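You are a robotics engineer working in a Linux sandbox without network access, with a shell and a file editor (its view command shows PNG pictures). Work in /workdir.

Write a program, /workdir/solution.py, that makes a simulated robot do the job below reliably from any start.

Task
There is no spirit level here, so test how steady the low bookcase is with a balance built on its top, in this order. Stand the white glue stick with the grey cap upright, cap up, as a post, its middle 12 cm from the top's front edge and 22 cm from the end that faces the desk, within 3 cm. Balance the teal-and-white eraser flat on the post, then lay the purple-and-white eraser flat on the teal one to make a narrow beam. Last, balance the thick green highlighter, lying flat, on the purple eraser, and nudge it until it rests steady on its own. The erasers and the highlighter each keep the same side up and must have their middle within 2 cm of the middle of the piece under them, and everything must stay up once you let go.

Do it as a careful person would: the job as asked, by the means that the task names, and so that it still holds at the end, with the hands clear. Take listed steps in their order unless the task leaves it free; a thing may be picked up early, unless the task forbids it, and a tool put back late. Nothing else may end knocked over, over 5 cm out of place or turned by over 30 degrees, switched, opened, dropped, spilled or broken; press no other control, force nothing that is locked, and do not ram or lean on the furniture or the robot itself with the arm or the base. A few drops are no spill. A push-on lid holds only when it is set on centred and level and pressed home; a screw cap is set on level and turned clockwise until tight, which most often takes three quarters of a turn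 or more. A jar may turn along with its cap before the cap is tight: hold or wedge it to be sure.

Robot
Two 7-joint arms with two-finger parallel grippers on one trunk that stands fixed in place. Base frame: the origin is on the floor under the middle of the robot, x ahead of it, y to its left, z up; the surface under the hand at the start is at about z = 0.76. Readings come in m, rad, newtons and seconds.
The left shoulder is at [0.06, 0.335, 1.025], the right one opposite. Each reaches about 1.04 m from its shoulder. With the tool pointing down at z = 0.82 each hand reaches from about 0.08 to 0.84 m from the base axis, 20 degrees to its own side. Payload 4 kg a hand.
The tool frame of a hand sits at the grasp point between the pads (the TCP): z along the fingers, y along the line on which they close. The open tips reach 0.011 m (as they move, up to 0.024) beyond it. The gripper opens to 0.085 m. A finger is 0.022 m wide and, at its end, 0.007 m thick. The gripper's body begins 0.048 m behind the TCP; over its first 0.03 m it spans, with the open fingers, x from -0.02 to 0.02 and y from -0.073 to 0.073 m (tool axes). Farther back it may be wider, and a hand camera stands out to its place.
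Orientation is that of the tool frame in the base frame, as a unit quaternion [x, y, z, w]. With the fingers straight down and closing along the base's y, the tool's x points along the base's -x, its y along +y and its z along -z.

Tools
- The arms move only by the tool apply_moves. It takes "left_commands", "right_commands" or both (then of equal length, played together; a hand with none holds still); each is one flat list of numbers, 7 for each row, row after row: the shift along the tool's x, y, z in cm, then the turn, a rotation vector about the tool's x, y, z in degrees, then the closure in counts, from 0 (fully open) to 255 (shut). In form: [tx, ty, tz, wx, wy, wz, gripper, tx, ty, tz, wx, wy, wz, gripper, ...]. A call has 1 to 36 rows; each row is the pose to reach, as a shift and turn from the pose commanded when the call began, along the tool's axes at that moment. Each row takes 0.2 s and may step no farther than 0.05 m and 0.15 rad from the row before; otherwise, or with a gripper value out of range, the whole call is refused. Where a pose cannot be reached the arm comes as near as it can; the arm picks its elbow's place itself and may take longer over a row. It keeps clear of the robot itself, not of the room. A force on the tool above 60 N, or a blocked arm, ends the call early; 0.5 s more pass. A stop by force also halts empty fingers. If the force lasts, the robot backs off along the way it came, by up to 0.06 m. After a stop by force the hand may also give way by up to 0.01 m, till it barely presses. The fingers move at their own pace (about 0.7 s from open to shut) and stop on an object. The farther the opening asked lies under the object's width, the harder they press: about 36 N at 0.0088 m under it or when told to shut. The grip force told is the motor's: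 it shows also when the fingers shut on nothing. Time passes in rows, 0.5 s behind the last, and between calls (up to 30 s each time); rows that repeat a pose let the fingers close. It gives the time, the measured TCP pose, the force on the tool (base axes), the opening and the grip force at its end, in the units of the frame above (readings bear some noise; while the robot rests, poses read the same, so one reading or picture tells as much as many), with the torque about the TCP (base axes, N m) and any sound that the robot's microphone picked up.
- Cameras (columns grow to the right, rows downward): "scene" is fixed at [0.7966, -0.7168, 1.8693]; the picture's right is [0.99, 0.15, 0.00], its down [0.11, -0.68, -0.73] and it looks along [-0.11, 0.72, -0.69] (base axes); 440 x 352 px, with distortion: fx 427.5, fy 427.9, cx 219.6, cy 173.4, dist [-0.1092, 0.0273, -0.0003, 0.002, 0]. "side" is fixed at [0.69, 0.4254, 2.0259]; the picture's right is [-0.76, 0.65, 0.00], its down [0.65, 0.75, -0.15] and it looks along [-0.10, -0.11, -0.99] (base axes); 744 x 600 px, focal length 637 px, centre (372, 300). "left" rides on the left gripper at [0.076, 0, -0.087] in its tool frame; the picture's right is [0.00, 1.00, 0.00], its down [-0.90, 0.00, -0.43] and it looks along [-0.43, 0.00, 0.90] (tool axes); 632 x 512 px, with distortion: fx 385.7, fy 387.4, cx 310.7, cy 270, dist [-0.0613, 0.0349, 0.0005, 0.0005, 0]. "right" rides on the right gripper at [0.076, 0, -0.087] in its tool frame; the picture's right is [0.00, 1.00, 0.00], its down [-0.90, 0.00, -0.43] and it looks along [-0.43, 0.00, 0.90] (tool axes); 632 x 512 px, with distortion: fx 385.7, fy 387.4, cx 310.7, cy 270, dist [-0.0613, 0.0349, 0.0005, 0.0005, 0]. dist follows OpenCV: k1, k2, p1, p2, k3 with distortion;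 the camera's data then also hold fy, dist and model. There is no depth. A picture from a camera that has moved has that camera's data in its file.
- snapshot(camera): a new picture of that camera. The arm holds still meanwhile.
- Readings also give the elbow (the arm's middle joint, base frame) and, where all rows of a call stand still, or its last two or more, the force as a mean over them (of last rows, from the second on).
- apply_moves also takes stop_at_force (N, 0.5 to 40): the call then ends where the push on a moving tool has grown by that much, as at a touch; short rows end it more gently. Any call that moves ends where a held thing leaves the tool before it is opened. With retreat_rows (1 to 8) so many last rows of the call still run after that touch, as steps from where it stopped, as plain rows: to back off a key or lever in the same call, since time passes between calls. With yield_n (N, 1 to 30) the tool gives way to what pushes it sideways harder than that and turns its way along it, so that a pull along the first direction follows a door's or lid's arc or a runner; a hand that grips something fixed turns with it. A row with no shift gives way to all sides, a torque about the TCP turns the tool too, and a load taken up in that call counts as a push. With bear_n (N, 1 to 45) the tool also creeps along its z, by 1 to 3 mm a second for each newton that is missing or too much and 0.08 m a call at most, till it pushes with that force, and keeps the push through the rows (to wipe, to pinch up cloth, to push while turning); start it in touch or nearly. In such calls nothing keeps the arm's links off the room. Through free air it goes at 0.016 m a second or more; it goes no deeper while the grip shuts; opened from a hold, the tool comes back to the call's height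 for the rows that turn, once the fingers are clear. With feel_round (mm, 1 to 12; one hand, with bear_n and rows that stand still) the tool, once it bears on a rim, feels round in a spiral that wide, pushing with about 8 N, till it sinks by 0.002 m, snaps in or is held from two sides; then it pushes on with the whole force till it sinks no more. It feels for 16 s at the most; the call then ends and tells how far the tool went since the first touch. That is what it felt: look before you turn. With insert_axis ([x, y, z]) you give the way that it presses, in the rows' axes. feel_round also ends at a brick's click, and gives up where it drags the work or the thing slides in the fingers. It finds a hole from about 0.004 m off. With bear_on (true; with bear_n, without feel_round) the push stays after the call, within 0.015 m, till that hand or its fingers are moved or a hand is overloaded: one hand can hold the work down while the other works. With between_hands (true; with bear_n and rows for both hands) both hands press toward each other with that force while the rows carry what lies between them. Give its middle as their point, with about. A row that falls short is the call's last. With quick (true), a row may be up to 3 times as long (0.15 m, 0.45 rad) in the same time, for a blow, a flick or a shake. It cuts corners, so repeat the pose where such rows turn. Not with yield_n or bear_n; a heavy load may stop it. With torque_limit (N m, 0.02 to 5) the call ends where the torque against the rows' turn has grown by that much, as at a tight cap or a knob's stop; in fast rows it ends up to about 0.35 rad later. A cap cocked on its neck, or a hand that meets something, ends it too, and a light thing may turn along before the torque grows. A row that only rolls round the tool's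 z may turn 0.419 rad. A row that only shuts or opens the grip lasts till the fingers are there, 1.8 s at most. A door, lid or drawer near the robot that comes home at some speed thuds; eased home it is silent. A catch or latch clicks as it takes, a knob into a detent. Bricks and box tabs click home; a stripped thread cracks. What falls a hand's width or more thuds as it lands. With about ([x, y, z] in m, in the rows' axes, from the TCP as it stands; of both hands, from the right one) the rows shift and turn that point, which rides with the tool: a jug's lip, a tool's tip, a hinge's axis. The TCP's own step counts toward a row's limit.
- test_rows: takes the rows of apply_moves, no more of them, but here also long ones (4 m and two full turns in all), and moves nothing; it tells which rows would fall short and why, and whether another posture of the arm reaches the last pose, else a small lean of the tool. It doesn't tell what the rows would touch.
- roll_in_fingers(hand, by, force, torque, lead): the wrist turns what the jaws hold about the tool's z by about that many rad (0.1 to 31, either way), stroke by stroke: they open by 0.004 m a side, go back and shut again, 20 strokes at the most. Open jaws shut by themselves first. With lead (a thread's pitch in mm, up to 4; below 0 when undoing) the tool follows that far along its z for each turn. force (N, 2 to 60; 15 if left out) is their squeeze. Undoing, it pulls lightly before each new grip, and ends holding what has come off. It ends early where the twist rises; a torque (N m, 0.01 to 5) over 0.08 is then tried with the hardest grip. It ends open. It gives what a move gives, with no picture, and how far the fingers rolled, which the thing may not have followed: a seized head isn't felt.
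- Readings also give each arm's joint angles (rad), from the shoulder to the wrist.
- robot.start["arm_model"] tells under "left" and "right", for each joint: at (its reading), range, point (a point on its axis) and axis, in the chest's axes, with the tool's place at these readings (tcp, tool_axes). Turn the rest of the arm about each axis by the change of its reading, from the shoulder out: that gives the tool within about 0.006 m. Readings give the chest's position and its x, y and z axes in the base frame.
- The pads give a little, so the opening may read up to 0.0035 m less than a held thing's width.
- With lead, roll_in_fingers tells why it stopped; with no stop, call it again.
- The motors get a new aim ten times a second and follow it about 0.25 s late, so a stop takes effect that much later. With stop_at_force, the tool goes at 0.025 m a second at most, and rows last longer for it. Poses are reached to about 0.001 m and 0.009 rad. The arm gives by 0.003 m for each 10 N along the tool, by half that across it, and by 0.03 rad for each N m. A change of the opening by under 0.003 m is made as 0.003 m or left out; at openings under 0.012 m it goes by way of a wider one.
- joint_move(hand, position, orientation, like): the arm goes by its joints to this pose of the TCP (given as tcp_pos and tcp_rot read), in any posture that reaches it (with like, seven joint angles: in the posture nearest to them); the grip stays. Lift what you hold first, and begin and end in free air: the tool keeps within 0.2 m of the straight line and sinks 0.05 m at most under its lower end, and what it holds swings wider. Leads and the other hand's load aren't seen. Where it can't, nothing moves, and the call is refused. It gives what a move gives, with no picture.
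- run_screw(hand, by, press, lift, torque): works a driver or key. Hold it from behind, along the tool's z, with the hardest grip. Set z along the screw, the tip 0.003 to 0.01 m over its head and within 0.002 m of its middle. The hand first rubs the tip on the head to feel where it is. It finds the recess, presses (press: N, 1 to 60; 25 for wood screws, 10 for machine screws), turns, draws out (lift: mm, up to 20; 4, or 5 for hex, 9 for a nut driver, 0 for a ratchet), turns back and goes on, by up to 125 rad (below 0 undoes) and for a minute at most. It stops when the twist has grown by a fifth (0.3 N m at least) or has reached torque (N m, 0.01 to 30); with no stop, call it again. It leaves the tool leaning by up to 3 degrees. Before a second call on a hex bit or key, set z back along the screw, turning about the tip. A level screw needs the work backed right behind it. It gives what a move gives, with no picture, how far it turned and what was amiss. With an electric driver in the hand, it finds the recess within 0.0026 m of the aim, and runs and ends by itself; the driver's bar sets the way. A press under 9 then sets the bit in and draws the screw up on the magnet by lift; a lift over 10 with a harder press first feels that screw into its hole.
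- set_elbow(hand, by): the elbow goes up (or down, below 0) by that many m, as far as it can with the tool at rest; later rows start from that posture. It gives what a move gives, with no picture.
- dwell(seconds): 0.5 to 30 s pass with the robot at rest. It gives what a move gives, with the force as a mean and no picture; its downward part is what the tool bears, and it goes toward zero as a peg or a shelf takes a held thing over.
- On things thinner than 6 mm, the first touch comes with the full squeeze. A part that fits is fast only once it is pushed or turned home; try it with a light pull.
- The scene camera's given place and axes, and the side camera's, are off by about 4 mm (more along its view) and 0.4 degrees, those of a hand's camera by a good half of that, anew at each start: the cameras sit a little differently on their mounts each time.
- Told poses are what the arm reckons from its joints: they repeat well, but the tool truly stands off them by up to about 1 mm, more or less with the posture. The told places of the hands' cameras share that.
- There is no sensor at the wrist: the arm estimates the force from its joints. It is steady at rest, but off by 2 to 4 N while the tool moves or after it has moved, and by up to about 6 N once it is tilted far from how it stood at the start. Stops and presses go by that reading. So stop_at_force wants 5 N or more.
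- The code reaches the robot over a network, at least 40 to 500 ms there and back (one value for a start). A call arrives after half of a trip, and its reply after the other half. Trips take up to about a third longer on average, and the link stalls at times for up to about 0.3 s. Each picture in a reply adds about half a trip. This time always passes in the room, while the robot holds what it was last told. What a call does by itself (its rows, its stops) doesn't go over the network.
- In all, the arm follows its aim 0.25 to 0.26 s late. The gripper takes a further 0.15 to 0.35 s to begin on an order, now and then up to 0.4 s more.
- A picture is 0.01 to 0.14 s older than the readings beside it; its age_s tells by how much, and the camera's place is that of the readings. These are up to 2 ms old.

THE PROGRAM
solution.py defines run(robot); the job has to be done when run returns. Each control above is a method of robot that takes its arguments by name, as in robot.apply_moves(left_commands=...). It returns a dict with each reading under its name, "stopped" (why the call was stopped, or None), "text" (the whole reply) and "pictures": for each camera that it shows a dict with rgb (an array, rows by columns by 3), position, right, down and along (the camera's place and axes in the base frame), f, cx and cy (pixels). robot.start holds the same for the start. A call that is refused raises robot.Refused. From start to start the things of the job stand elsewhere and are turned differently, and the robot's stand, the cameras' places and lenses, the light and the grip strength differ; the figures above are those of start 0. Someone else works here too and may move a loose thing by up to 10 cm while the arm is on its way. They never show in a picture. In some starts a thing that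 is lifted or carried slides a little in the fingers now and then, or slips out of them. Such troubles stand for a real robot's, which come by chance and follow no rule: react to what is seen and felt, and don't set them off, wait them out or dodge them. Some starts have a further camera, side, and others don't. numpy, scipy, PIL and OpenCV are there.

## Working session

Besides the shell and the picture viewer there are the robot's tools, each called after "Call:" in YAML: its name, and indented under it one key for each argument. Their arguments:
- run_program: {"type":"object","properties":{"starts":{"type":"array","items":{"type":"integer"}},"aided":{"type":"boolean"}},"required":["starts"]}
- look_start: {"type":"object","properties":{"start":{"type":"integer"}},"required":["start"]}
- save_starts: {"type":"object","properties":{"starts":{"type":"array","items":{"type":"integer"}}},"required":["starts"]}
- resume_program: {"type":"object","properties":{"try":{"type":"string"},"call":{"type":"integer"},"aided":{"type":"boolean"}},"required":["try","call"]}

Start 0 reads:
clock: 0.0
left_tcp_pos: [0.3909, 0.2433, 1.1745]
left_tcp_rot: [-0.001, 1.0, 0.0, 0.002]
left_ft_force: [0.0, 0.0, 0.0]
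left_ft_torque: [0.0, 0.0, 0.0]
left_finger_gap: 0.0853
left_grasp_force: 0.1
left_joint angles: [-0.059, 0.084, -0.351, 1.365, 0.031, 1.695, 2.854]
left_elbow: [0.0929, 0.338, 1.444]
right_tcp_pos: [0.4425, -0.1245, 1.1138]
right_tcp_rot: [0.0, 1.0, 0.0, 0.0]
right_ft_force: [0.0, 0.0, 0.0]
right_ft_torque: [0.0, 0.0, 0.0]
right_finger_gap: 0.0853
right_grasp_force: 0.0
right_joint angles: [0.141, 0.333, -0.52, 1.283, 0.164, 1.567, 2.503]
right_elbow: [0.1941, -0.317, 1.4232]
chest position: [-0.0001, 0.0001, 1.0249]
chest axes: [[1.0, -0.0002, 0.0], [0.0002, 1.0, 0.0], [0.0, 0.0, 1.0]]
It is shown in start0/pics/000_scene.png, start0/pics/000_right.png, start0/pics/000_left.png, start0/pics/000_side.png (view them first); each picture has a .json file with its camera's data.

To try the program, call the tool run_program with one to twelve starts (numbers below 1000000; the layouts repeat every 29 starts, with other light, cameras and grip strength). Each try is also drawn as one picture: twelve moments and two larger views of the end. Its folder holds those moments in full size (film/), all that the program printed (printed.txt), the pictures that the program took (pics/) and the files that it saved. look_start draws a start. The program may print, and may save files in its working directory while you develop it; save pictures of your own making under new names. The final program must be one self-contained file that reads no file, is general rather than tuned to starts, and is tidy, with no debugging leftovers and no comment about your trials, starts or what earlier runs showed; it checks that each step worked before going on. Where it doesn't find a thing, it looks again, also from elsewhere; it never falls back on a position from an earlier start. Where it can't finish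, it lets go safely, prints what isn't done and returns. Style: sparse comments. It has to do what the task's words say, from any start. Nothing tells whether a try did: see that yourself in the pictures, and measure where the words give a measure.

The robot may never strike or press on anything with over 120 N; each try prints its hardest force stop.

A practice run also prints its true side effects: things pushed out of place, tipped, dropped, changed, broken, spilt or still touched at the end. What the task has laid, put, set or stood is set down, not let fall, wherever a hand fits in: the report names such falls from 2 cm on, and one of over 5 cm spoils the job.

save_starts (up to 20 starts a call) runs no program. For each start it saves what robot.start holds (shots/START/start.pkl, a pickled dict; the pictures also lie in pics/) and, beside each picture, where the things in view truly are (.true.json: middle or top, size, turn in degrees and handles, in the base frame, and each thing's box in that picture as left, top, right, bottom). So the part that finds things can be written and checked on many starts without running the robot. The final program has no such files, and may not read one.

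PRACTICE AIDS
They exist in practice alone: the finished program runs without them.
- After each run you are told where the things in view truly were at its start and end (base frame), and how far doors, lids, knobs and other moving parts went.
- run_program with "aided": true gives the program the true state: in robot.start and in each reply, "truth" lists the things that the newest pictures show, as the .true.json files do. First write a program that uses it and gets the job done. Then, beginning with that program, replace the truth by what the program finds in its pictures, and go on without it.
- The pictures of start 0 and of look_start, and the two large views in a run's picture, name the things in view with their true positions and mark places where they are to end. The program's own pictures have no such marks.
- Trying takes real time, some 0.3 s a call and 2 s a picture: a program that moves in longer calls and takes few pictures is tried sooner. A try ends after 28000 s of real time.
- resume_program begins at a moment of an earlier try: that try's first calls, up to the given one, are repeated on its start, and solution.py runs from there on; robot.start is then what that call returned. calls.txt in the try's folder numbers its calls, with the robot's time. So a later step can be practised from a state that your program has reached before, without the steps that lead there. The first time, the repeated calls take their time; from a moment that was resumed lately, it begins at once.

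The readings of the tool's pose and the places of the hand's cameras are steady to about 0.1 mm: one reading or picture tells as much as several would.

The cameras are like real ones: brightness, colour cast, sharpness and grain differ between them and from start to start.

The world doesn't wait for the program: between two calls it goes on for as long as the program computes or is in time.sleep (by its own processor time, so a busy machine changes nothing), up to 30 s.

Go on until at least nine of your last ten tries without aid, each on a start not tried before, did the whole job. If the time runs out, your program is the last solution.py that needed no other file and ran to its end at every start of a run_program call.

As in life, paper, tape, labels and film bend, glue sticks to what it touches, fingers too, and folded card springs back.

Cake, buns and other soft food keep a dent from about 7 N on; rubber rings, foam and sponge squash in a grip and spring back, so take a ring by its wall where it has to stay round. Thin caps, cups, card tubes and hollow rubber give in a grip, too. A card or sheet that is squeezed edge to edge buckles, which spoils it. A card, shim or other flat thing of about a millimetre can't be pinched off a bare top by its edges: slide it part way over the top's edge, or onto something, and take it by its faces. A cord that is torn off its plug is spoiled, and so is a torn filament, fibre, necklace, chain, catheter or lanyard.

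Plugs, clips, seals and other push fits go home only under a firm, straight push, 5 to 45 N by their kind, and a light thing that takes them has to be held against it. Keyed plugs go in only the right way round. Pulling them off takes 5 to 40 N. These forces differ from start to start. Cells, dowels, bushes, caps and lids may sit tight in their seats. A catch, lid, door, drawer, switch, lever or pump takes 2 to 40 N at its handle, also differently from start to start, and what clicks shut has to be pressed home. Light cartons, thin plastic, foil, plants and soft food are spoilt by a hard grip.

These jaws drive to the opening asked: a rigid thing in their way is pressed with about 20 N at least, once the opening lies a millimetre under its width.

```bash
cd /workdir; ls -laR . | head -50; cat start0/pics/*.json; nproc; free -g; python3 -V; python3 -c "import cv2, scipy, numpy; print(cv2.__version__, scipy.__version__, numpy.__version__)"; pip list 2>/dev/null
```

```text
.:
total 16
drwxr-xr-x  4 agent agent 4096 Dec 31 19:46 .
drwxr-xr-x 22 root  root  4096 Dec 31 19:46 ..
drwxr-xr-x  2 agent agent 4096 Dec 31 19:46 pics
drwxr-xr-x  3 agent agent 4096 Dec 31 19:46 start0

./pics:
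total 8
drwxr-xr-x 2 agent agent 4096 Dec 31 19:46 .
drwxr-xr-x 4 agent agent 4096 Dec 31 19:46 ..

./start0:
total 12
drwxr-xr-x 3 agent agent 4096 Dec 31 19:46 .
drwxr-xr-x 4 agent agent 4096 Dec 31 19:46 ..
drwxr-xr-x 2 agent agent 4096 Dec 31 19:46 pics

./start0/pics:
total 1708
drwxr-xr-x 2 agent agent   4096 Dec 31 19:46 .
drwxr-xr-x 3 agent agent   4096 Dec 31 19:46 ..
-rw-r--r-- 1 agent agent    273 Jan  1  1970 000_left.json
-rw-r--r-- 1 agent agent 403329 Jan  1  1970 000_left.png
-rw-r--r-- 1 agent agent    272 Jan  1  1970 000_right.json
-rw-r--r-- 1 agent agent 375580 Jan  1  1970 000_right.png
-rw-r--r-- 1 agent agent    274 Jan  1  1970 000_scene.json
-rw-r--r-- 1 agent agent 252636 Jan  1  1970 000_scene.png
-rw-r--r-- 1 agent agent    195 Jan  1  1970 000_side.json
-rw-r--r-- 1 agent agent 684943 Jan  1  1970 000_side.png
{"position": [0.3144, 0.2429, 1.2606], "right": [-0.0007, 1.0, 0.0009], "down": [0.9015, 0.0002, 0.4328], "along": [0.4328, 0.0011, -0.9014], "f": 385.7, "cx": 310.7, "cy": 270.0, "fy": 387.4, "dist": [-0.0613, 0.0349, 0.0005, 0.0005, 0], "model": "radial", "age_s": 0.046}{"position": [0.3658, -0.1253, 1.2013], "right": [0.0008, 1.0, 0.0003], "down": [0.9031, -0.0009, 0.4296], "along": [0.4296, -0.0, -0.9031], "f": 385.7, "cx": 310.7, "cy": 270.0, "fy": 387.4, "dist": [-0.0613, 0.0349, 0.0005, 0.0005, 0], "model": "radial", "age_s": 0.031}{"position": [0.7966, -0.7168, 1.8693], "right": [0.9881, 0.1535, 0.0], "down": [0.1055, -0.6789, -0.7266], "along": [-0.1115, 0.718, -0.687], "f": 427.5, "cx": 219.6, "cy": 173.4, "fy": 427.9, "dist": [-0.1092, 0.0273, -0.0003, 0.002, 0], "model": "radial", "age_s": 0.098}{"position": [0.69, 0.4254, 2.0259], "right": [-0.7561, 0.6544, 0.0], "down": [0.6474, 0.748, -0.1462], "along": [-0.0957, -0.1105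, -0.9893], "f": 637.1, "cx": 372.0, "cy": 300.0, "age_s": 0.082}2
               total        used        free      shared  buff/cache   available
Mem:               3           0           3           0           0           3
Swap:              0           0           0
Python 3.13.15
4.12.0 1.16.1 2.3.5
```

View /workdir/start0/pics/000_scene.png

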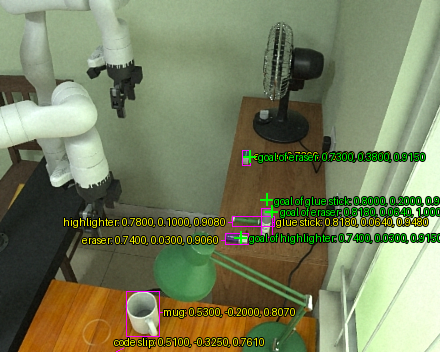

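View /workdir/start0/pics/000_right.png

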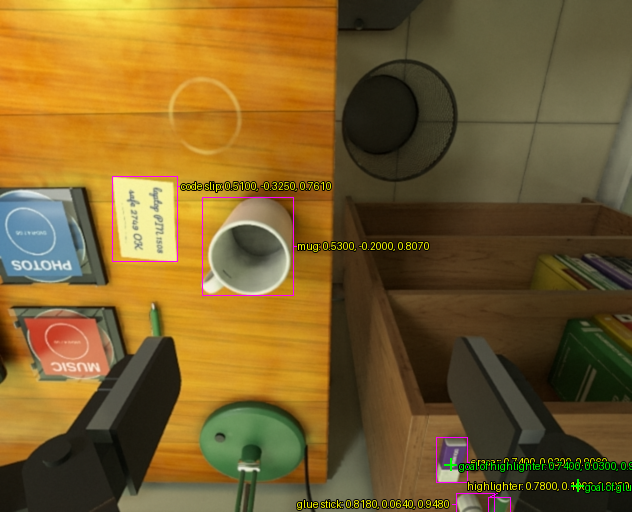

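View /workdir/start0/pics/000_left.png

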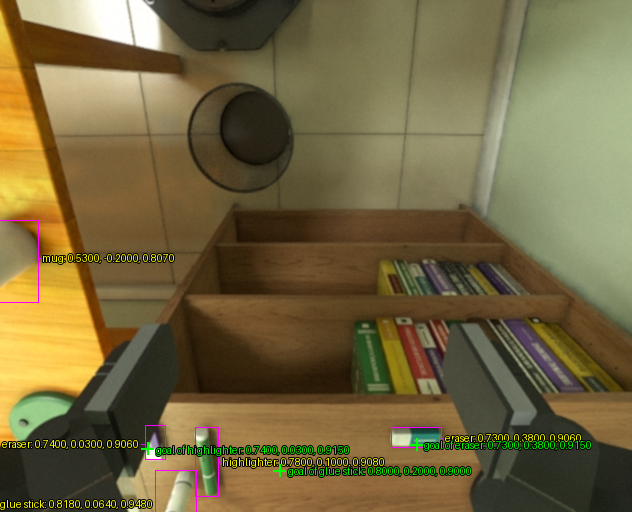

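View /workdir/start0/pics/000_side.png

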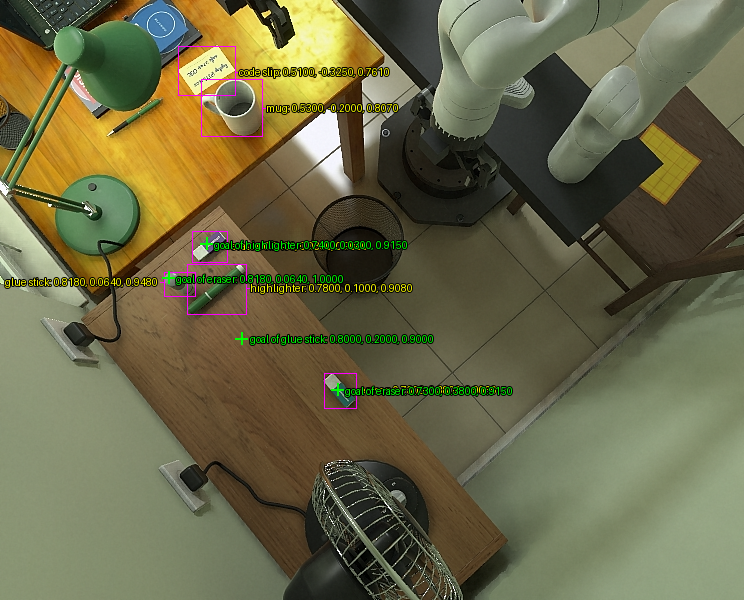

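Call:
save_starts:
  starts: [0,1,2,3,4,5,6,7,8,9,10,11,12,13,14,15,16,17,18,19]

```text
shots/0: start.pkl, pics/000_scene.true.json, pics/000_right.true.json, pics/000_left.true.json, pics/000_side.true.json
shots/1: start.pkl, pics/000_scene.true.json, pics/000_right.true.json, pics/000_left.true.json, pics/000_side.true.json
shots/2: start.pkl, pics/000_scene.true.json, pics/000_right.true.json, pics/000_left.true.json, pics/000_side.true.json
shots/3: start.pkl, pics/000_scene.true.json, pics/000_right.true.json, pics/000_left.true.json, pics/000_side.true.json
shots/4: start.pkl, pics/000_scene.true.json, pics/000_right.true.json, pics/000_left.true.json, pics/000_side.true.json
shots/5: start.pkl, pics/000_scene.true.json, pics/000_right.true.json, pics/000_left.true.json, pics/000_side.true.json
shots/6: start.pkl, pics/000_scene.true.json, pics/000_right.true.json, pics/000_left.true.json, pics/000_side.true.json
shots/7: start.pkl, pics/000_scene.true.json, pics/000_right.true.json, pics/000_left.true.json, pics/000_side.true.json
shots/8: start.pkl, pics/000_scene.true.json, pics/000_right.true.json, pics/000_left.true.json, pics/000_side.true.json
shots/9: start.pkl, pics/000_scene.true.json, pics/000_right.true.json, pics/000_left.true.json, pics/000_side.true.json
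shots/10: start.pkl, pics/000_scene.true.json, pics/000_right.true.json, pics/000_left.true.json, pics/000_side.true.json
shots/11: start.pkl, pics/000_scene.true.json, pics/000_right.true.json, pics/000_left.true.json, pics/000_side.true.json
shots/12: start.pkl, pics/000_scene.true.json, pics/000_right.true.json, pics/000_left.true.json, pics/000_side.true.json
shots/13: start.pkl, pics/000_scene.true.json, pics/000_right.true.json, pics/000_left.true.json, pics/000_side.true.json
shots/14: start.pkl, pics/000_scene.true.json, pics/000_right.true.json, pics/000_left.true.json, pics/000_side.true.json
shots/15: start.pkl, pics/000_scene.true.json, pics/000_right.true.json, pics/000_left.true.json, pics/000_side.true.json
shots/16: start.pkl, pics/000_scene.true.json, pics/000_right.true.json, pics/000_left.true.json, pics/000_side.true.json
shots/17: start.pkl, pics/000_scene.true.json, pics/000_right.true.json, pics/000_left.true.json, pics/000_side.true.json
shots/18: start.pkl, pics/000_scene.true.json, pics/000_right.true.json, pics/000_left.true.json, pics/000_side.true.json
shots/19: start.pkl, pics/000_scene.true.json, pics/000_right.true.json, pics/000_left.true.json, pics/000_side.true.json
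```

```bash
cd /workdir; ls shots/0 shots/0/pics; cat shots/0/pics/000_side.true.json; echo; python3 -c "
import pickle
s=pickle.load(open('shots/0/start.pkl','rb'))
for k,v in s.items():
    if k=='pictures':
        for c,p in v.items(): print(c,{kk:(vv.shape if kk=='rgb' else vv) for kk,vv in p.items()})
    else: print(k,':',v)
"
```

```text
shots/0:
pics
start.pkl

shots/0/pics:
000_left.json
000_left.png
000_left.true.json
000_right.json
000_right.png
000_right.true.json
000_scene.json
000_scene.png
000_scene.true.json
000_side.json
000_side.png
000_side.true.json
{"time_s": 0.0, "things": [{"name": "glue stick", "centre": [0.818, 0.064, 0.948], "size": [0.025, 0.024, 0.097], "yaw": -11.0, "tilt": 0, "foot_top_z": [0.9, 0.997], "box": [164, 272, 195, 296]}, {"name": "low bookcase top", "top": [0.838, 0.37, 0.9], "size": [0.77, 0.31], "yaw": -90.0}, {"name": "eraser", "centre": [0.73, 0.38, 0.906], "size": [0.062, 0.022, 0.012], "yaw": -90.0, "tilt": 0, "foot_top_z": [0.9, 0.912], "box": [324, 373, 356, 408]}, {"name": "eraser", "centre": [0.74, 0.03, 0.906], "size": [0.062, 0.022, 0.012], "yaw": 0.0, "tilt": 0, "foot_top_z": [0.9, 0.912], "box": [192, 231, 227, 262]}, {"name": "highlighter", "centre": [0.78, 0.1, 0.908], "size": [0.122, 0.017, 0.017], "yaw": 0.0, "tilt": 0, "foot_top_z": [0.9, 0.917], "box": [187, 264, 246, 314]}, {"name": "mug", "centre": [0.53, -0.2, 0.807], "size": [0.116, 0.078, 0.095], "yaw": -50.0, "tilt": 0, "foot_top_z": [0.76, 0.855], "handles": [[0.564, -0.241, 0.815]], "box": [201, 79, 262, 136]}, {"name": "code slip", "centre": [0.51, -0.325, 0.761], "corners": [[0.563, -0.296, 0.76], [0.464, -0.285, 0.76], [0.457, -0.355, 0.76], [0.556, -0.365, 0.76]], "top_z": 0.761, "own_corners": [[0.457, -0.355, 0.76], [0.556, -0.365, 0.76], [0.563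, -0.296, 0.76], [0.464, -0.285, 0.76]], "lies_open": 1.0, "box": [178, 46, 235, 95]}]}
stopped : None
text : clock: 0.0
left_tcp_pos: [0.3909, 0.2433, 1.1745]
left_tcp_rot: [-0.001, 1.0, 0.0, 0.002]
left_ft_force: [0.0, 0.0, 0.0]
left_ft_torque: [0.0, 0.0, 0.0]
left_finger_gap: 0.0853
left_grasp_force: 0.1
left_joint angles: [-0.059, 0.084, -0.351, 1.365, 0.031, 1.695, 2.854]
left_elbow: [0.0929, 0.338, 1.444]
right_tcp_pos: [0.4425, -0.1245, 1.1138]
right_tcp_rot: [0.0, 1.0, 0.0, 0.0]
right_ft_force: [0.0, 0.0, 0.0]
right_ft_torque: [0.0, 0.0, 0.0]
right_finger_gap: 0.0853
right_grasp_force: 0.0
right_joint angles: [0.141, 0.333, -0.52, 1.283, 0.164, 1.567, 2.503]
right_elbow: [0.1941, -0.317, 1.4232]
chest position: [-0.0001, 0.0001, 1.0249]
chest axes: [[1.0, -0.0002, 0.0], [0.0002, 1.0, 0.0], [0.0, 0.0, 1.0]]
clock : 0.0
left_tcp_pos : [0.3909, 0.2433, 1.1745]
left_tcp_rot : [-0.001, 1.0, 0.0, 0.002]
left_ft_force : [0.0, 0.0, 0.0]
left_ft_torque : [0.0, 0.0, 0.0]
left_finger_gap : 0.0853
left_grasp_force : 0.1
left_joint angles : [-0.059, 0.084, -0.351, 1.365, 0.031, 1.695, 2.854]
left_elbow : [0.0929, 0.338, 1.444]
right_tcp_pos : [0.4425, -0.1245, 1.1138]
right_tcp_rot : [0.0, 1.0, 0.0, 0.0]
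right_ft_force : [0.0, 0.0, 0.0]
right_ft_torque : [0.0, 0.0, 0.0]
right_finger_gap : 0.0853
right_grasp_force : 0.0
right_joint angles : [0.141, 0.333, -0.52, 1.283, 0.164, 1.567, 2.503]
right_elbow : [0.1941, -0.317, 1.4232]
chest position : [-0.0001, 0.0001, 1.0249]
chest axes : [[1.0, -0.0002, 0.0], [0.0002, 1.0, 0.0], [0.0, 0.0, 1.0]]
scene {'position': array([ 0.7966, -0.7168,  1.8693]), 'right': array([0.9881, 0.1535, 0.    ]), 'down': array([ 0.1055, -0.6789, -0.7266]), 'along': array([-0.1115,  0.718 , -0.687 ]), 'f': 427.5, 'cx': 219.6, 'cy': 173.4, 'fy': 427.9, 'dist': array([-0.1092,  0.0273, -0.0003,  0.002 ,  0.    ]), 'model': 'radial', 'age_s': 0.098, 'rgb': (352, 440, 3)}
right {'position': array([ 0.3658, -0.1253,  1.2013]), 'right': array([8.e-04, 1.e+00, 3.e-04]), 'down': array([ 9.031e-01, -9.000e-04,  4.296e-01]), 'along': array([ 0.4296, -0.    , -0.9031]), 'f': 385.7, 'cx': 310.7, 'cy': 270.0, 'fy': 387.4, 'dist': array([-0.0613,  0.0349,  0.0005,  0.0005,  0.    ]), 'model': 'radial', 'age_s': 0.031, 'rgb': (512, 632, 3)}
left {'position': array([0.3144, 0.2429, 1.2606]), 'right': array([-7.e-04,  1.e+00,  9.e-04]), 'down': array([9.015e-01, 2.000e-04, 4.328e-01]), 'along': array([ 0.4328,  0.0011, -0.9014]), 'f': 385.7, 'cx': 310.7, 'cy': 270.0, 'fy': 387.4, 'dist': array([-0.0613,  0.0349,  0.0005,  0.0005,  0.    ]), 'model': 'radial', 'age_s': 0.046, 'rgb': (512, 632, 3)}
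side {'position': array([0.69  , 0.4254, 2.0259]), 'right': array([-0.7561,  0.6544,  0.    ]), 'down': array([ 0.6474,  0.748 , -0.1462]), 'along': array([-0.0957, -0.1105, -0.9893]), 'f': 637.1, 'cx': 372.0, 'cy': 300.0, 'age_s': 0.082, 'rgb': (600, 744, 3)}
arm_model : {'left': {'at': [-0.05934, 0.0843, -0.35133, 1.36485, 0.03054, 1.69489, 2.85344], 'range': [[-3.05433, 3.05433], [-2.19911, 2.19911], [-3.05433, 3.05433], [0.03491, 2.53073], [-3.05433, 3.05433], [-2.04204, 2.04204], [-3.05433, 3.05433]], 'point': [[0.06, 0.33, -0.1284], [0.0597, 0.3354, 0.0], [0.077, 0.3428, 0.2096], [0.0928, 0.3377, 0.4195], [0.2893, 0.2731, 0.446], [0.39, 0.2431, 0.4594], [0.3905, 0.2431, 0.2919]], 'axis': [[0.0, 0.0, -1.0], [-0.0593, 0.9982, 0.0], [0.0841, 0.005, 0.9964], [0.2867, 0.9576, -0.029], [0.9513, -0.281, 0.1264], [0.2831, 0.9591, 0.0014], [0.0029, 0.0006, -1.0]], 'slides': [False, False, False, False, False, False, False], 'tcp': [0.3909, 0.2431, 0.1499], 'tool_axes': [[-1.0, -0.0011, -0.0029], [-0.0011, 1.0, 0.0006], [0.0029, 0.0006, -1.0]]}, 'right': {'at': [0.1419, 0.33371, -0.52046, 1.28247, 0.16336, 1.56748, 2.50245], 'range': [[-3.05433, 3.05433], [-2.19911, 2.19911], [-3.05433, 3.05433], [0.03491, 2.53073], [-3.05433, 3.05433], [-2.04204, 2.04204], [-3.05433, 3.05433]], 'point': [[0.06, -0.33, -0.1284], [0.0608, -0.3353, 0.0], [0.1299, -0.3319, 0.1988], [0.1943, -0.3171, 0.3986], [0.3579, -0.1878, 0.3989], [0.4429, -0.1245, 0.3985], [0.4427, -0.1244, 0.231]], 'axis': [[0.0, 0.0, 1.0], [-0.1414, 0.99, 0.0], [-0.3242, -0.0463, -0.9449], [-0.5877, 0.7925, 0.1628], [-0.8028, -0.5962, 0.0037], [-0.5962, 0.8028, 0.0002], [0.0004, 0.0001, 1.0]], 'slides': [False, False, False, False, False, False, False], 'tcp': [0.4426, -0.1244, 0.089], 'tool_axes': [[-1.0, 0.0004, 0.0004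], [0.0004, 1.0, -0.0001], [-0.0004, -0.0001, -1.0]]}}
```

```bash
cd /workdir; python3 -c "
import pickle,json,glob
for i in range(20):
    s=pickle.load(open(f'shots/{i}/start.pkl','rb'))
    print('==',i,list(s['pictures']),s['left_tcp_pos'],s['right_tcp_pos'], s['pictures']['scene']['position'])
    seen={}
    for f in glob.glob(f'shots/{i}/pics/*.true.json'):
        d=json.load(open(f))
        for t in (d if isinstance(d,list) else d['things']):
            t=dict(t); t.pop('box',None)
            seen[json.dumps(t)]=1
    for k in sorted(seen): print('  ',k)
" | head -150
```

```text
== 0 ['scene', 'right', 'left', 'side'] [0.3909, 0.2433, 1.1745] [0.4425, -0.1245, 1.1138] [ 0.7966 -0.7168  1.8693]
   {"name": "code slip", "centre": [0.51, -0.325, 0.761], "corners": [[0.563, -0.296, 0.76], [0.464, -0.285, 0.76], [0.457, -0.355, 0.76], [0.556, -0.365, 0.76]], "top_z": 0.761, "own_corners": [[0.457, -0.355, 0.76], [0.556, -0.365, 0.76], [0.563, -0.296, 0.76], [0.464, -0.285, 0.76]], "lies_open": 1.0}
   {"name": "eraser", "centre": [0.73, 0.38, 0.906], "size": [0.062, 0.022, 0.012], "yaw": -90.0, "tilt": 0, "foot_top_z": [0.9, 0.912]}
   {"name": "eraser", "centre": [0.74, 0.03, 0.906], "size": [0.062, 0.022, 0.012], "yaw": 0.0, "tilt": 0, "foot_top_z": [0.9, 0.912]}
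   {"name": "glue stick", "centre": [0.818, 0.064, 0.948], "size": [0.025, 0.024, 0.097], "yaw": -11.0, "tilt": 0, "foot_top_z": [0.9, 0.997]}
   {"name": "highlighter", "centre": [0.78, 0.1, 0.908], "size": [0.122, 0.017, 0.017], "yaw": 0.0, "tilt": 0, "foot_top_z": [0.9, 0.917]}
   {"name": "low bookcase top", "top": [0.838, 0.37, 0.9], "size": [0.77, 0.31], "yaw": -90.0}
   {"name": "mug", "centre": [0.53, -0.2, 0.807], "size": [0.116, 0.078, 0.095], "yaw": -50.0, "tilt": 0, "foot_top_z": [0.76, 0.855], "handles": [[0.564, -0.241, 0.815]]}
== 1 ['scene', 'right', 'left', 'side'] [0.3301, 0.3199, 1.1953] [0.376, -0.0109, 1.1138] [ 0.7789 -0.4146  1.6637]
   {"name": "eraser", "centre": [0.73, 0.38, 0.906], "size": [0.062, 0.022, 0.012], "yaw": -90.0, "tilt": 0, "foot_top_z": [0.9, 0.912]}
   {"name": "eraser", "centre": [0.74, 0.03, 0.906], "size": [0.062, 0.022, 0.012], "yaw": 0.0, "tilt": 0, "foot_top_z": [0.9, 0.912]}
   {"name": "glue stick", "centre": [0.692, 0.308, 0.948], "size": [0.025, 0.024, 0.097], "yaw": 103.0, "tilt": 0, "foot_top_z": [0.9, 0.997]}
   {"name": "highlighter", "centre": [0.78, 0.1, 0.908], "size": [0.122, 0.017, 0.017], "yaw": 0.0, "tilt": 0, "foot_top_z": [0.9, 0.917]}
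   {"name": "low bookcase top", "top": [0.838, 0.37, 0.9], "size": [0.77, 0.31], "yaw": -90.0}
   {"name": "mug", "centre": [0.53, -0.2, 0.807], "size": [0.116, 0.078, 0.095], "yaw": -50.0, "tilt": 0, "foot_top_z": [0.76, 0.855], "handles": [[0.564, -0.241, 0.815]]}
== 2 ['scene', 'right', 'left', 'side'] [0.3908, 0.3786, 1.1504] [0.3755, -0.0196, 1.2401] [ 0.7108 -0.3441  1.7374]
   {"name": "eraser", "centre": [0.73, 0.38, 0.906], "size": [0.062, 0.022, 0.012], "yaw": -90.0, "tilt": 0, "foot_top_z": [0.9, 0.912]}
   {"name": "eraser", "centre": [0.74, 0.03, 0.906], "size": [0.062, 0.022, 0.012], "yaw": 0.0, "tilt": 0, "foot_top_z": [0.9, 0.912]}
   {"name": "glue stick", "centre": [0.693, 0.443, 0.948], "size": [0.025, 0.024, 0.097], "yaw": -101.0, "tilt": 0, "foot_top_z": [0.9, 0.997]}
   {"name": "highlighter", "centre": [0.78, 0.1, 0.908], "size": [0.122, 0.017, 0.017], "yaw": 0.0, "tilt": 0, "foot_top_z": [0.9, 0.917]}
   {"name": "low bookcase top", "top": [0.838, 0.37, 0.9], "size": [0.77, 0.31], "yaw": -90.0}
== 3 ['scene', 'right', 'left', 'side'] [0.367, 0.2774, 1.1653] [0.3755, -0.0203, 1.2423] [ 0.9279 -0.5248  2.0231]
   {"name": "eraser", "centre": [0.73, 0.38, 0.906], "size": [0.062, 0.022, 0.012], "yaw": -90.0, "tilt": 0, "foot_top_z": [0.9, 0.912]}
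   {"name": "eraser", "centre": [0.74, 0.03, 0.906], "size": [0.062, 0.022, 0.012], "yaw": 0.0, "tilt": 0, "foot_top_z": [0.9, 0.912]}
   {"name": "glue stick", "centre": [0.89, 0.397, 0.948], "size": [0.025, 0.024, 0.097], "yaw": -84.0, "tilt": 0, "foot_top_z": [0.9, 0.997]}
   {"name": "highlighter", "centre": [0.78, 0.1, 0.908], "size": [0.122, 0.017, 0.017], "yaw": 0.0, "tilt": 0, "foot_top_z": [0.9, 0.917]}
   {"name": "low bookcase top", "top": [0.838, 0.37, 0.9], "size": [0.77, 0.31], "yaw": -90.0}
== 4 ['scene', 'right', 'left', 'side'] [0.389, 0.2451, 1.1514] [0.3747, -0.0369, 1.1136] [ 0.413  -0.3387  1.6868]
   {"name": "eraser", "centre": [0.73, 0.38, 0.906], "size": [0.062, 0.022, 0.012], "yaw": -90.0, "tilt": 0, "foot_top_z": [0.9, 0.912]}
   {"name": "eraser", "centre": [0.74, 0.03, 0.906], "size": [0.062, 0.022, 0.012], "yaw": 0.0, "tilt": 0, "foot_top_z": [0.9, 0.912]}
   {"name": "glue stick", "centre": [0.919, 0.293, 0.948], "size": [0.025, 0.024, 0.097], "yaw": -113.0, "tilt": 0, "foot_top_z": [0.9, 0.997]}
   {"name": "highlighter", "centre": [0.78, 0.1, 0.908], "size": [0.122, 0.017, 0.017], "yaw": 0.0, "tilt": 0, "foot_top_z": [0.9, 0.917]}
   {"name": "low bookcase top", "top": [0.838, 0.37, 0.9], "size": [0.77, 0.31], "yaw": -90.0}
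   {"name": "mug", "centre": [0.53, -0.2, 0.807], "size": [0.116, 0.078, 0.095], "yaw": -50.0, "tilt": 0, "foot_top_z": [0.76, 0.855], "handles": [[0.564, -0.241, 0.815]]}
== 5 ['scene', 'right', 'left', 'side'] [0.3719, 0.271, 1.1551] [0.4576, -0.0424, 1.1508] [ 0.627  -0.3075  1.7743]
   {"name": "eraser", "centre": [0.73, 0.38, 0.906], "size": [0.062, 0.022, 0.012], "yaw": -90.0, "tilt": 0, "foot_top_z": [0.9, 0.912]}
   {"name": "eraser", "centre": [0.74, 0.03, 0.906], "size": [0.062, 0.022, 0.012], "yaw": 0.0, "tilt": 0, "foot_top_z": [0.9, 0.912]}
   {"name": "glue stick", "centre": [0.833, 0.371, 0.948], "size": [0.025, 0.024, 0.097], "yaw": 103.0, "tilt": 0, "foot_top_z": [0.9, 0.997]}
   {"name": "highlighter", "centre": [0.78, 0.1, 0.908], "size": [0.122, 0.017, 0.017], "yaw": 0.0, "tilt": 0, "foot_top_z": [0.9, 0.917]}
   {"name": "low bookcase top", "top": [0.838, 0.37, 0.9], "size": [0.77, 0.31], "yaw": -90.0}
   {"name": "mug", "centre": [0.53, -0.2, 0.807], "size": [0.116, 0.078, 0.095], "yaw": -50.0, "tilt": 0, "foot_top_z": [0.76, 0.855], "handles": [[0.564, -0.241, 0.815]]}
== 6 ['scene', 'right', 'left', 'side'] [0.3805, 0.2581, 1.1623] [0.4492, -0.0961, 1.113] [ 0.5258 -0.6085  1.9516]
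   {"name": "code slip", "centre": [0.51, -0.325, 0.761], "corners": [[0.563, -0.296, 0.76], [0.464, -0.285, 0.76], [0.457, -0.355, 0.76], [0.556, -0.365, 0.76]], "top_z": 0.761, "own_corners": [[0.457, -0.355, 0.76], [0.556, -0.365, 0.76], [0.563, -0.296, 0.76], [0.464, -0.285, 0.76]], "lies_open": 1.0}
   {"name": "eraser", "centre": [0.73, 0.38, 0.906], "size": [0.062, 0.022, 0.012], "yaw": -90.0, "tilt": 0, "foot_top_z": [0.9, 0.912]}
   {"name": "eraser", "centre": [0.74, 0.03, 0.906], "size": [0.062, 0.022, 0.012], "yaw": 0.0, "tilt": 0, "foot_top_z": [0.9, 0.912]}
   {"name": "glue stick", "centre": [0.956, 0.144, 0.948], "size": [0.025, 0.024, 0.097], "yaw": 68.0, "tilt": 0, "foot_top_z": [0.9, 0.997]}
   {"name": "highlighter", "centre": [0.78, 0.1, 0.908], "size": [0.122, 0.017, 0.017], "yaw": 0.0, "tilt": 0, "foot_top_z": [0.9, 0.917]}
   {"name": "low bookcase top", "top": [0.838, 0.37, 0.9], "size": [0.77, 0.31], "yaw": -90.0}
   {"name": "mug", "centre": [0.53, -0.2, 0.807], "size": [0.116, 0.078, 0.095], "yaw": -50.0, "tilt": 0, "foot_top_z": [0.76, 0.855], "handles": [[0.564, -0.241, 0.815]]}
== 7 ['scene', 'right', 'left', 'side'] [0.4216, 0.3433, 1.1609] [0.3755, -0.0278, 1.2219] [ 0.8329 -0.7349  1.7908]
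   {"name": "desk fan vanes", "centre": [0.803, 0.58, 1.165], "moves": "turns", "axis": [1.0, 0.0, 0.0], "pivot": [0.83, 0.58, 1.165], "now": 0.0, "shut_open": [0.0, 180.0]}
   {"name": "eraser", "centre": [0.73, 0.38, 0.906], "size": [0.062, 0.022, 0.012], "yaw": -90.0, "tilt": 0, "foot_top_z": [0.9, 0.912]}
   {"name": "eraser", "centre": [0.74, 0.03, 0.906], "size": [0.062, 0.022, 0.012], "yaw": 0.0, "tilt": 0, "foot_top_z": [0.9, 0.912]}
   {"name": "glue stick", "centre": [0.732, 0.28, 0.948], "size": [0.025, 0.024, 0.097], "yaw": -18.0, "tilt": 0, "foot_top_z": [0.9, 0.997]}
   {"name": "highlighter", "centre": [0.78, 0.1, 0.908], "size": [0.122, 0.017, 0.017], "yaw": 0.0, "tilt": 0, "foot_top_z": [0.9, 0.917]}
   {"name": "low bookcase top", "top": [0.838, 0.37, 0.9], "size": [0.77, 0.31], "yaw": -90.0}
== 8 ['scene', 'right', 'left', 'side'] [0.3168, 0.2029, 1.1977] [0.3735, -0.0434, 1.1144] [ 0.2602 -0.3499  2.1339]
   {"name": "eraser", "centre": [0.73, 0.38, 0.906], "size": [0.062, 0.022, 0.012], "yaw": -90.0, "tilt": 0, "foot_top_z": [0.9, 0.912]}
   {"name": "eraser", "centre": [0.74, 0.03, 0.906], "size": [0.062, 0.022, 0.012], "yaw": 0.0, "tilt": 0, "foot_top_z": [0.9, 0.912]}
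   {"name": "glue stick", "centre": [0.923, 0.307, 0.948], "size": [0.025, 0.024, 0.097], "yaw": -139.0, "tilt": 0, "foot_top_z": [0.9, 0.997]}
   {"name": "highlighter", "centre": [0.78, 0.1, 0.908], "size": [0.122, 0.017, 0.017], "yaw": 0.0, "tilt": 0, "foot_top_z": [0.9, 0.917]}
   {"name": "low bookcase top", "top": [0.838, 0.37, 0.9], "size": [0.77, 0.31], "yaw": -90.0}
   {"name": "mug", "centre": [0.53, -0.2, 0.807], "size": [0.116, 0.078, 0.095], "yaw": -50.0, "tilt": 0, "foot_top_z": [0.76, 0.855], "handles": [[0.564, -0.241, 0.815]]}
== 9 ['scene', 'right', 'left', 'side'] [0.3694, 0.2736, 1.1917] [0.375, -0.0366, 1.1134] [ 0.5764 -0.2563  1.8153]
   {"name": "eraser", "centre": [0.73, 0.38, 0.906], "size": [0.062, 0.022, 0.012], "yaw": -90.0, "tilt": 0, "foot_top_z": [0.9, 0.912]}
   {"name": "eraser", "centre": [0.74, 0.03, 0.906], "size": [0.062, 0.022, 0.012], "yaw": 0.0, "tilt": 0, "foot_top_z": [0.9, 0.912]}
   {"name": "glue stick", "centre": [0.94, 0.296, 0.948], "size": [0.025, 0.024, 0.097], "yaw": -81.0, "tilt": 0, "foot_top_z": [0.9, 0.997]}
   {"name": "highlighter", "centre": [0.78, 0.1, 0.908], "size": [0.122, 0.017, 0.017], "yaw": 0.0, "tilt": 0, "foot_top_z": [0.9, 0.917]}
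   {"name": "low bookcase top", "top": [0.838, 0.37, 0.9], "size": [0.77, 0.31], "yaw": -90.0}
   {"name": "mug", "centre": [0.53, -0.2, 0.807], "size": [0.116, 0.078, 0.095], "yaw": -50.0, "tilt": 0, "foot_top_z": [0.76, 0.855], "handles": [[0.564, -0.241, 0.815]]}
== 10 ['scene', 'right', 'left', 'side'] [0.3637, 0.2819, 1.1852] [0.4566, -0.0568, 1.1562] [ 0.8679 -0.3331  1.7235]
   {"name": "eraser", "centre": [0.73, 0.38, 0.906], "size": [0.062, 0.022, 0.012], "yaw": -90.0, "tilt": 0, "foot_top_z": [0.9, 0.912]}
   {"name": "eraser", "centre": [0.74, 0.03, 0.906], "size": [0.062, 0.022, 0.012], "yaw": 0.0, "tilt": 0, "foot_top_z": [0.9, 0.912]}
   {"name": "glue stick", "centre": [0.874, 0.364, 0.948], "size": [0.025, 0.024, 0.097], "yaw": 3.0, "tilt": 0, "foot_top_z": [0.9, 0.997]}
   {"name": "highlighter", "centre": [0.78, 0.1, 0.908], "size": [0.122, 0.017, 0.017], "yaw": 0.0, "tilt": 0, "foot_top_z": [0.9, 0.917]}
   {"name": "low bookcase top", "top": [0.838, 0.37, 0.9], "size": [0.77, 0.31], "yaw": -90.0}
   {"name": "mug", "centre": [0.53, -0.2, 0.807], "size": [0.116, 0.078, 0.095], "yaw": -50.0, "tilt": 0, "foot_top_z": [0.76, 0.855], "handles": [[0.564, -0.241, 0.815]]}
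== 11 ['scene', 'right', 'left', 'side'] [0.3785, 0.261, 1.1392] [0.374, -0.0418, 1.2338] [ 0.7641 -0.3627  1.7336]
   {"name": "eraser", "centre": [0.73, 0.38, 0.906], "size": [0.062, 0.022, 0.012], "yaw": -90.0, "tilt": 0, "foot_top_z": [0.9, 0.912]}
   {"name": "eraser", "centre": [0.74, 0.03, 0.906], "size": [0.062, 0.022, 0.012], "yaw": 0.0, "tilt": 0, "foot_top_z": [0.9, 0.912]}
   {"name": "glue stick", "centre": [0.741, 0.153, 0.948], "size": [0.025, 0.024, 0.097], "yaw": 99.0, "tilt": 0, "foot_top_z": [0.9, 0.997]}
   {"name": "highlighter", "centre": [0.78, 0.1, 0.908], "size": [0.122, 0.017, 0.017], "yaw": 0.0, "tilt": 0, "foot_top_z": [0.9, 0.917]}
   {"name": "low bookcase top", "top": [0.838, 0.37, 0.9], "size": [0.77, 0.31], "yaw": -90.0}
== 12 ['scene', 'right', 'left', 'side'] [0.346, 0.3032, 1.1686] [0.4509, -0.0901, 1.1137] [ 0.8957 -0.4469  1.5815]
   {"name": "code slip", "centre": [0.51, -0.325, 0.761], "corners": [[0.563, -0.296, 0.76], [0.464, -0.285, 0.76], [0.457, -0.355, 0.76], [0.556, -0.365, 0.76]], "top_z": 0.761, "own_corners": [[0.457, -0.355, 0.76], [0.556, -0.365, 0.76], [0.563, -0.296, 0.76], [0.464, -0.285, 0.76]], "lies_open": 1.0}
   {"name": "eraser", "centre": [0.73, 0.38, 0.906], "size": [0.062, 0.022, 0.012], "yaw": -90.0, "tilt": 0, "foot_top_z": [0.9, 0.912]}
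   {"name": "eraser", "centre": [0.74, 0.03, 0.906], "size": [0.062, 0.022, 0.012], "yaw": 0.0, "tilt": 0, "foot_top_z": [0.9, 0.912]}
   {"name": "glue stick", "centre": [0.771, 0.274, 0.948], "size": [0.025, 0.024, 0.097], "yaw": 103.0, "tilt": 0, "foot_top_z": [0.9, 0.997]}
   {"name": "highlighter", "centre": [0.78, 0.1, 0.908], "size": [0.122, 0.017, 0.017], "yaw": 0.0, "tilt": 0, "foot_top_z": [0.9, 0.917]}
   {"name": "low bookcase top", "top": [0.838, 0.37, 0.9], "size": [0.77, 0.31], "yaw": -90.0}
   {"name": "mug", "centre": [0.53, -0.2, 0.807], "size": [0.116, 0.078, 0.095], "yaw": -50.0, "tilt": 0, "foot_top_z": [0.76, 0.855], "handles": [[0.564, -0.241, 0.815]]}
== 13 ['scene', 'right', 'left', 'side'] [0.4055, 0.217, 1.1617] [0.3613, -0.1043, 1.153] [ 0.7    -0.3844  1.7629]
   {"name": "eraser", "centre": [0.73, 0.38, 0.906], "size": [0.062, 0.022, 0.012], "yaw": -90.0, "tilt": 0, "foot_top_z": [0.9, 0.912]}
   {"name": "eraser", "centre": [0.74, 0.03, 0.906], "size": [0.062, 0.022, 0.012], "yaw": 0.0, "tilt": 0, "foot_top_z": [0.9, 0.912]}
   {"name": "glue stick", "centre": [0.908, 0.094, 0.948], "size": [0.025, 0.024, 0.097], "yaw": -81.0, "tilt": 0, "foot_top_z": [0.9, 0.997]}
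   {"name": "highlighter", "centre": [0.78, 0.1, 0.908], "size": [0.122, 0.017, 0.017], "yaw": 0.0, "tilt": 0, "foot_top_z": [0.9, 0.917]}
   {"name": "low bookcase top", "top": [0.838, 0.37, 0.9], "size": [0.77, 0.31], "yaw": -90.0}
   {"name": "mug", "centre": [0.53, -0.2, 0.807], "size": [0.116, 0.078, 0.095], "yaw": -50.0, "tilt": 0, "foot_top_z": [0.76, 0.855], "handles": [[0.564, -0.241, 0.815]]}
== 14 ['scene', 'right', 'left', 'side'] [0.4039, 0.3638, 1.1475] [0.3695, -0.0715, 1.205] [ 0.3544 -0.3589  1.6822]
   {"name": "eraser", "centre": [0.73, 0.38, 0.906], "size": [0.062, 0.022, 0.012], "yaw": -90.0, "tilt": 0, "foot_top_z": [0.9, 0.912]}
   {"name": "eraser", "centre": [0.74, 0.03, 0.906], "size": [0.062, 0.022, 0.012], "yaw": 0.0, "tilt": 0, "foot_top_z": [0.9, 0.912]}
   {"name": "glue stick", "centre": [0.909, 0.29, 0.948], "size": [0.025, 0.024, 0.097], "yaw": 8.0, "tilt": 0, "foot_top_z": [0.9, 0.997]}
   {"name": "highlighter", "centre": [0.78, 0.1, 0.908], "size": [0.122, 0.017, 0.017], "yaw": 0.0, "tilt": 0, "foot_top_z": [0.9, 0.917]}
   {"name": "low bookcase top", "top": [0.838, 0.37, 0.9], "size": [0.77, 0.31], "yaw": -90.0}
   {"name": "mug", "centre": [0.53, -0.2, 0.807], "size": [0.116, 0.078, 0.095], "yaw": -50.0, "tilt": 0, "foot_top_z": [0.76, 0.855], "handles": [[0.564, -0.241, 0.815]]}
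== 15 ['scene', 'right', 'left', 'side'] [0.4167, 0.3488, 1.1382] [0.3748, -0.0339, 1.1672] [ 0.87   -0.1846  1.8529]
   {"name": "eraser", "centre": [0.73, 0.38, 0.906], "size": [0.062, 0.022, 0.012], "yaw": -90.0, "tilt": 0, "foot_top_z": [0.9, 0.912]}
   {"name": "eraser", "centre": [0.74, 0.03, 0.906], "size": [0.062, 0.022, 0.012], "yaw": 0.0, "tilt": 0, "foot_top_z": [0.9, 0.912]}
   {"name": "glue stick", "centre": [0.855, 0.317, 0.948], "size": [0.025, 0.024, 0.097], "yaw": -93.0, "tilt": 0, "foot_top_z": [0.9, 0.997]}
   {"name": "highlighter", "centre": [0.78, 0.1, 0.908], "size": [0.122, 0.017, 0.017], "yaw": 0.0, "tilt": 0, "foot_top_z": [0.9, 0.917]}
   {"name": "low bookcase top", "top": [0.838, 0.37, 0.9], "size": [0.77, 0.31], "yaw": -90.0}
   {"name": "mug", "centre": [0.53, -0.2, 0.807], "size": [0.116, 0.078, 0.095], "yaw": -50.0, "tilt": 0, "foot_top_z": [0.76, 0.855], "handles": [[0.564, -0.241, 0.815]]}
== 16 ['scene', 'right', 'left', 'side'] [0.3663, 0.2788, 1.1473] [0.3676, -0.0798, 1.1525] [ 0.5708 -0.4435  1.6509]
   {"name": "eraser", "centre": [0.73, 0.38, 0.906], "size": [0.062, 0.022, 0.012], "yaw": -90.0, "tilt": 0, "foot_top_z": [0.9, 0.912]}
   {"name": "eraser", "centre": [0.74, 0.03, 0.906], "size": [0.062, 0.022, 0.012], "yaw": 0.0, "tilt": 0, "foot_top_z": [0.9, 0.912]}
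   {"name": "glue stick", "centre": [0.93, 0.258, 0.948], "size": [0.025, 0.024, 0.097], "yaw": -83.0, "tilt": 0, "foot_top_z": [0.9, 0.997]}
   {"name": "highlighter", "centre": [0.78, 0.1, 0.908], "size": [0.122, 0.017, 0.017], "yaw": 0.0, "tilt": 0, "foot_top_z": [0.9, 0.917]}
   {"name": "low bookcase top", "top": [0.838, 0.37, 0.9], "size": [0.77, 0.31], "yaw": -90.0}
   {"name": "mug", "centre": [0.53, -0.2, 0.807], "size": [0.116, 0.078, 0.095], "yaw": -50.0, "tilt": 0, "foot_top_z": [0.76, 0.855], "handles": [[0.564, -0.241, 0.815]]}
== 17 ['scene', 'right', 'left', 'side'] [0.3578, 0.2892, 1.1849] [0.3748, -0.0268, 1.1131] [ 0.7663 -0.2409  1.8349]
   {"name": "eraser", "centre": [0.73, 0.38, 0.906], "size": [0.062, 0.022, 0.012], "yaw": -90.0, "tilt": 0, "foot_top_z": [0.9, 0.912]}
   {"name": "eraser", "centre": [0.74, 0.03, 0.906], "size": [0.062, 0.022, 0.012], "yaw": 0.0, "tilt": 0, "foot_top_z": [0.9, 0.912]}
   {"name": "glue stick", "centre": [0.771, 0.353, 0.948], "size": [0.025, 0.024, 0.097], "yaw": -38.0, "tilt": 0, "foot_top_z": [0.9, 0.997]}
   {"name": "highlighter", "centre": [0.78, 0.1, 0.908], "size": [0.122, 0.017, 0.017], "yaw": 0.0, "tilt": 0, "foot_top_z": [0.9, 0.917]}
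   {"name": "low bookcase top", "top": [0.838, 0.37, 0.9], "size": [0.77, 0.31], "yaw": -90.0}
   {"name": "mug", "centre": [0.53, -0.2, 0.807], "size": [0.116, 0.078, 0.095], "yaw": -50.0, "tilt": 0, "foot_top_z": [0.76, 0.855], "handles": [[0.564, -0.241, 0.815]]}
== 18 ['scene', 'right', 'left', 'side'] [0.3653, 0.2792, 1.1677] [0.4556, -0.0629, 1.1568] [ 0.7583 -0.7126  1.8426]
   {"name": "eraser", "centre": [0.73, 0.38, 0.906], "size": [0.062, 0.022, 0.012], "yaw": -90.0, "tilt": 0, "foot_top_z": [0.9, 0.912]}
   {"name": "eraser", "centre": [0.74, 0.03, 0.906], "size": [0.062, 0.022, 0.012], "yaw": 0.0, "tilt": 0, "foot_top_z": [0.9, 0.912]}
   {"name": "glue stick", "centre": [0.944, 0.171, 0.948], "size": [0.025, 0.024, 0.097], "yaw": 55.0, "tilt": 0, "foot_top_z": [0.9, 0.997]}
   {"name": "highlighter", "centre": [0.78, 0.1, 0.908], "size": [0.122, 0.017, 0.017], "yaw": 0.0, "tilt": 0, "foot_top_z": [0.9, 0.917]}
   {"name": "low bookcase top", "top": [0.838, 0.37, 0.9], "size": [0.77, 0.31], "yaw": -90.0}
   {"name": "mug", "centre": [0.53, -0.2, 0.807], "size": [0.116, 0.078, 0.095], "yaw": -50.0, "tilt": 0, "foot_top_z": [0.76, 0.855], "handles": [[0.564, -0.241, 0.815]]}
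== 19 ['scene', 'right', 'left', 'side'] [0.3801, 0.2585, 1.1891] [0.3688, -0.0742, 1.1738] [ 0.8391 -0.2598  1.8307]
   {"name": "eraser", "centre": [0.73, 0.38, 0.906], "size": [0.062, 0.022, 0.012], "yaw": -90.0, "tilt": 0, "foot_top_z": [0.9, 0.912]}
   {"name": "eraser", "centre": [0.74, 0.03, 0.906], "size": [0.062, 0.022, 0.012], "yaw": 0.0, "tilt": 0, "foot_top_z": [0.9, 0.912]}
   {"name": "glue stick", "centre": [0.699, 0.148, 0.948], "size": [0.025, 0.024, 0.097], "yaw": -162.0, "tilt": 0, "foot_top_z": [0.9, 0.997]}
   {"name": "highlighter", "centre": [0.78, 0.1, 0.908], "size": [0.122, 0.017, 0.017], "yaw": 0.0, "tilt": 0, "foot_top_z": [0.9, 0.917]}
   {"name": "low bookcase top", "top": [0.838, 0.37, 0.9], "size": [0.77, 0.31], "yaw": -90.0}
   {"name": "mug", "centre": [0.53, -0.2, 0.807], "size": [0.116, 0.078, 0.095], "yaw": -50.0, "tilt": 0, "foot_top_z": [0.76, 0.855], "handles": [[0.564, -0.241, 0.815]]}
```

```bash
cd /workdir; cat > mont.py <<'E'
import sys,cv2,numpy as np
def mont(files,cols,w,out):
    ims=[]
    for f in files:
        im=cv2.imread(f)
        im=cv2.resize(im,(w,int(w*0.81)),interpolation=cv2.INTER_AREA)
        cv2.putText(im,f.replace('shots/','').replace('pics/','')[-28:],(3,14),0,0.45,(0,255,255),1)
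        ims.append(im)
    while len(ims)%cols: ims.append(np.zeros_like(ims[0]))
    cv2.imwrite(out,np.vstack([np.hstack(ims[i:i+cols]) for i in range(0,len(ims),cols)]))
if __name__=='__main__':
    mont(sys.argv[4:],int(sys.argv[2]),int(sys.argv[3]),sys.argv[1])
E
mkdir -p v; python3 mont.py v/scene.png 4 440 shots/{0..11}/pics/000_scene.png; python3 mont.py v/left.png 4 440 shots/{0..11}/pics/000_left.png;  python3 mont.py v/side.png 4 440 shots/{0..11}/pics/000_side.png
```

```text
(no output)
```

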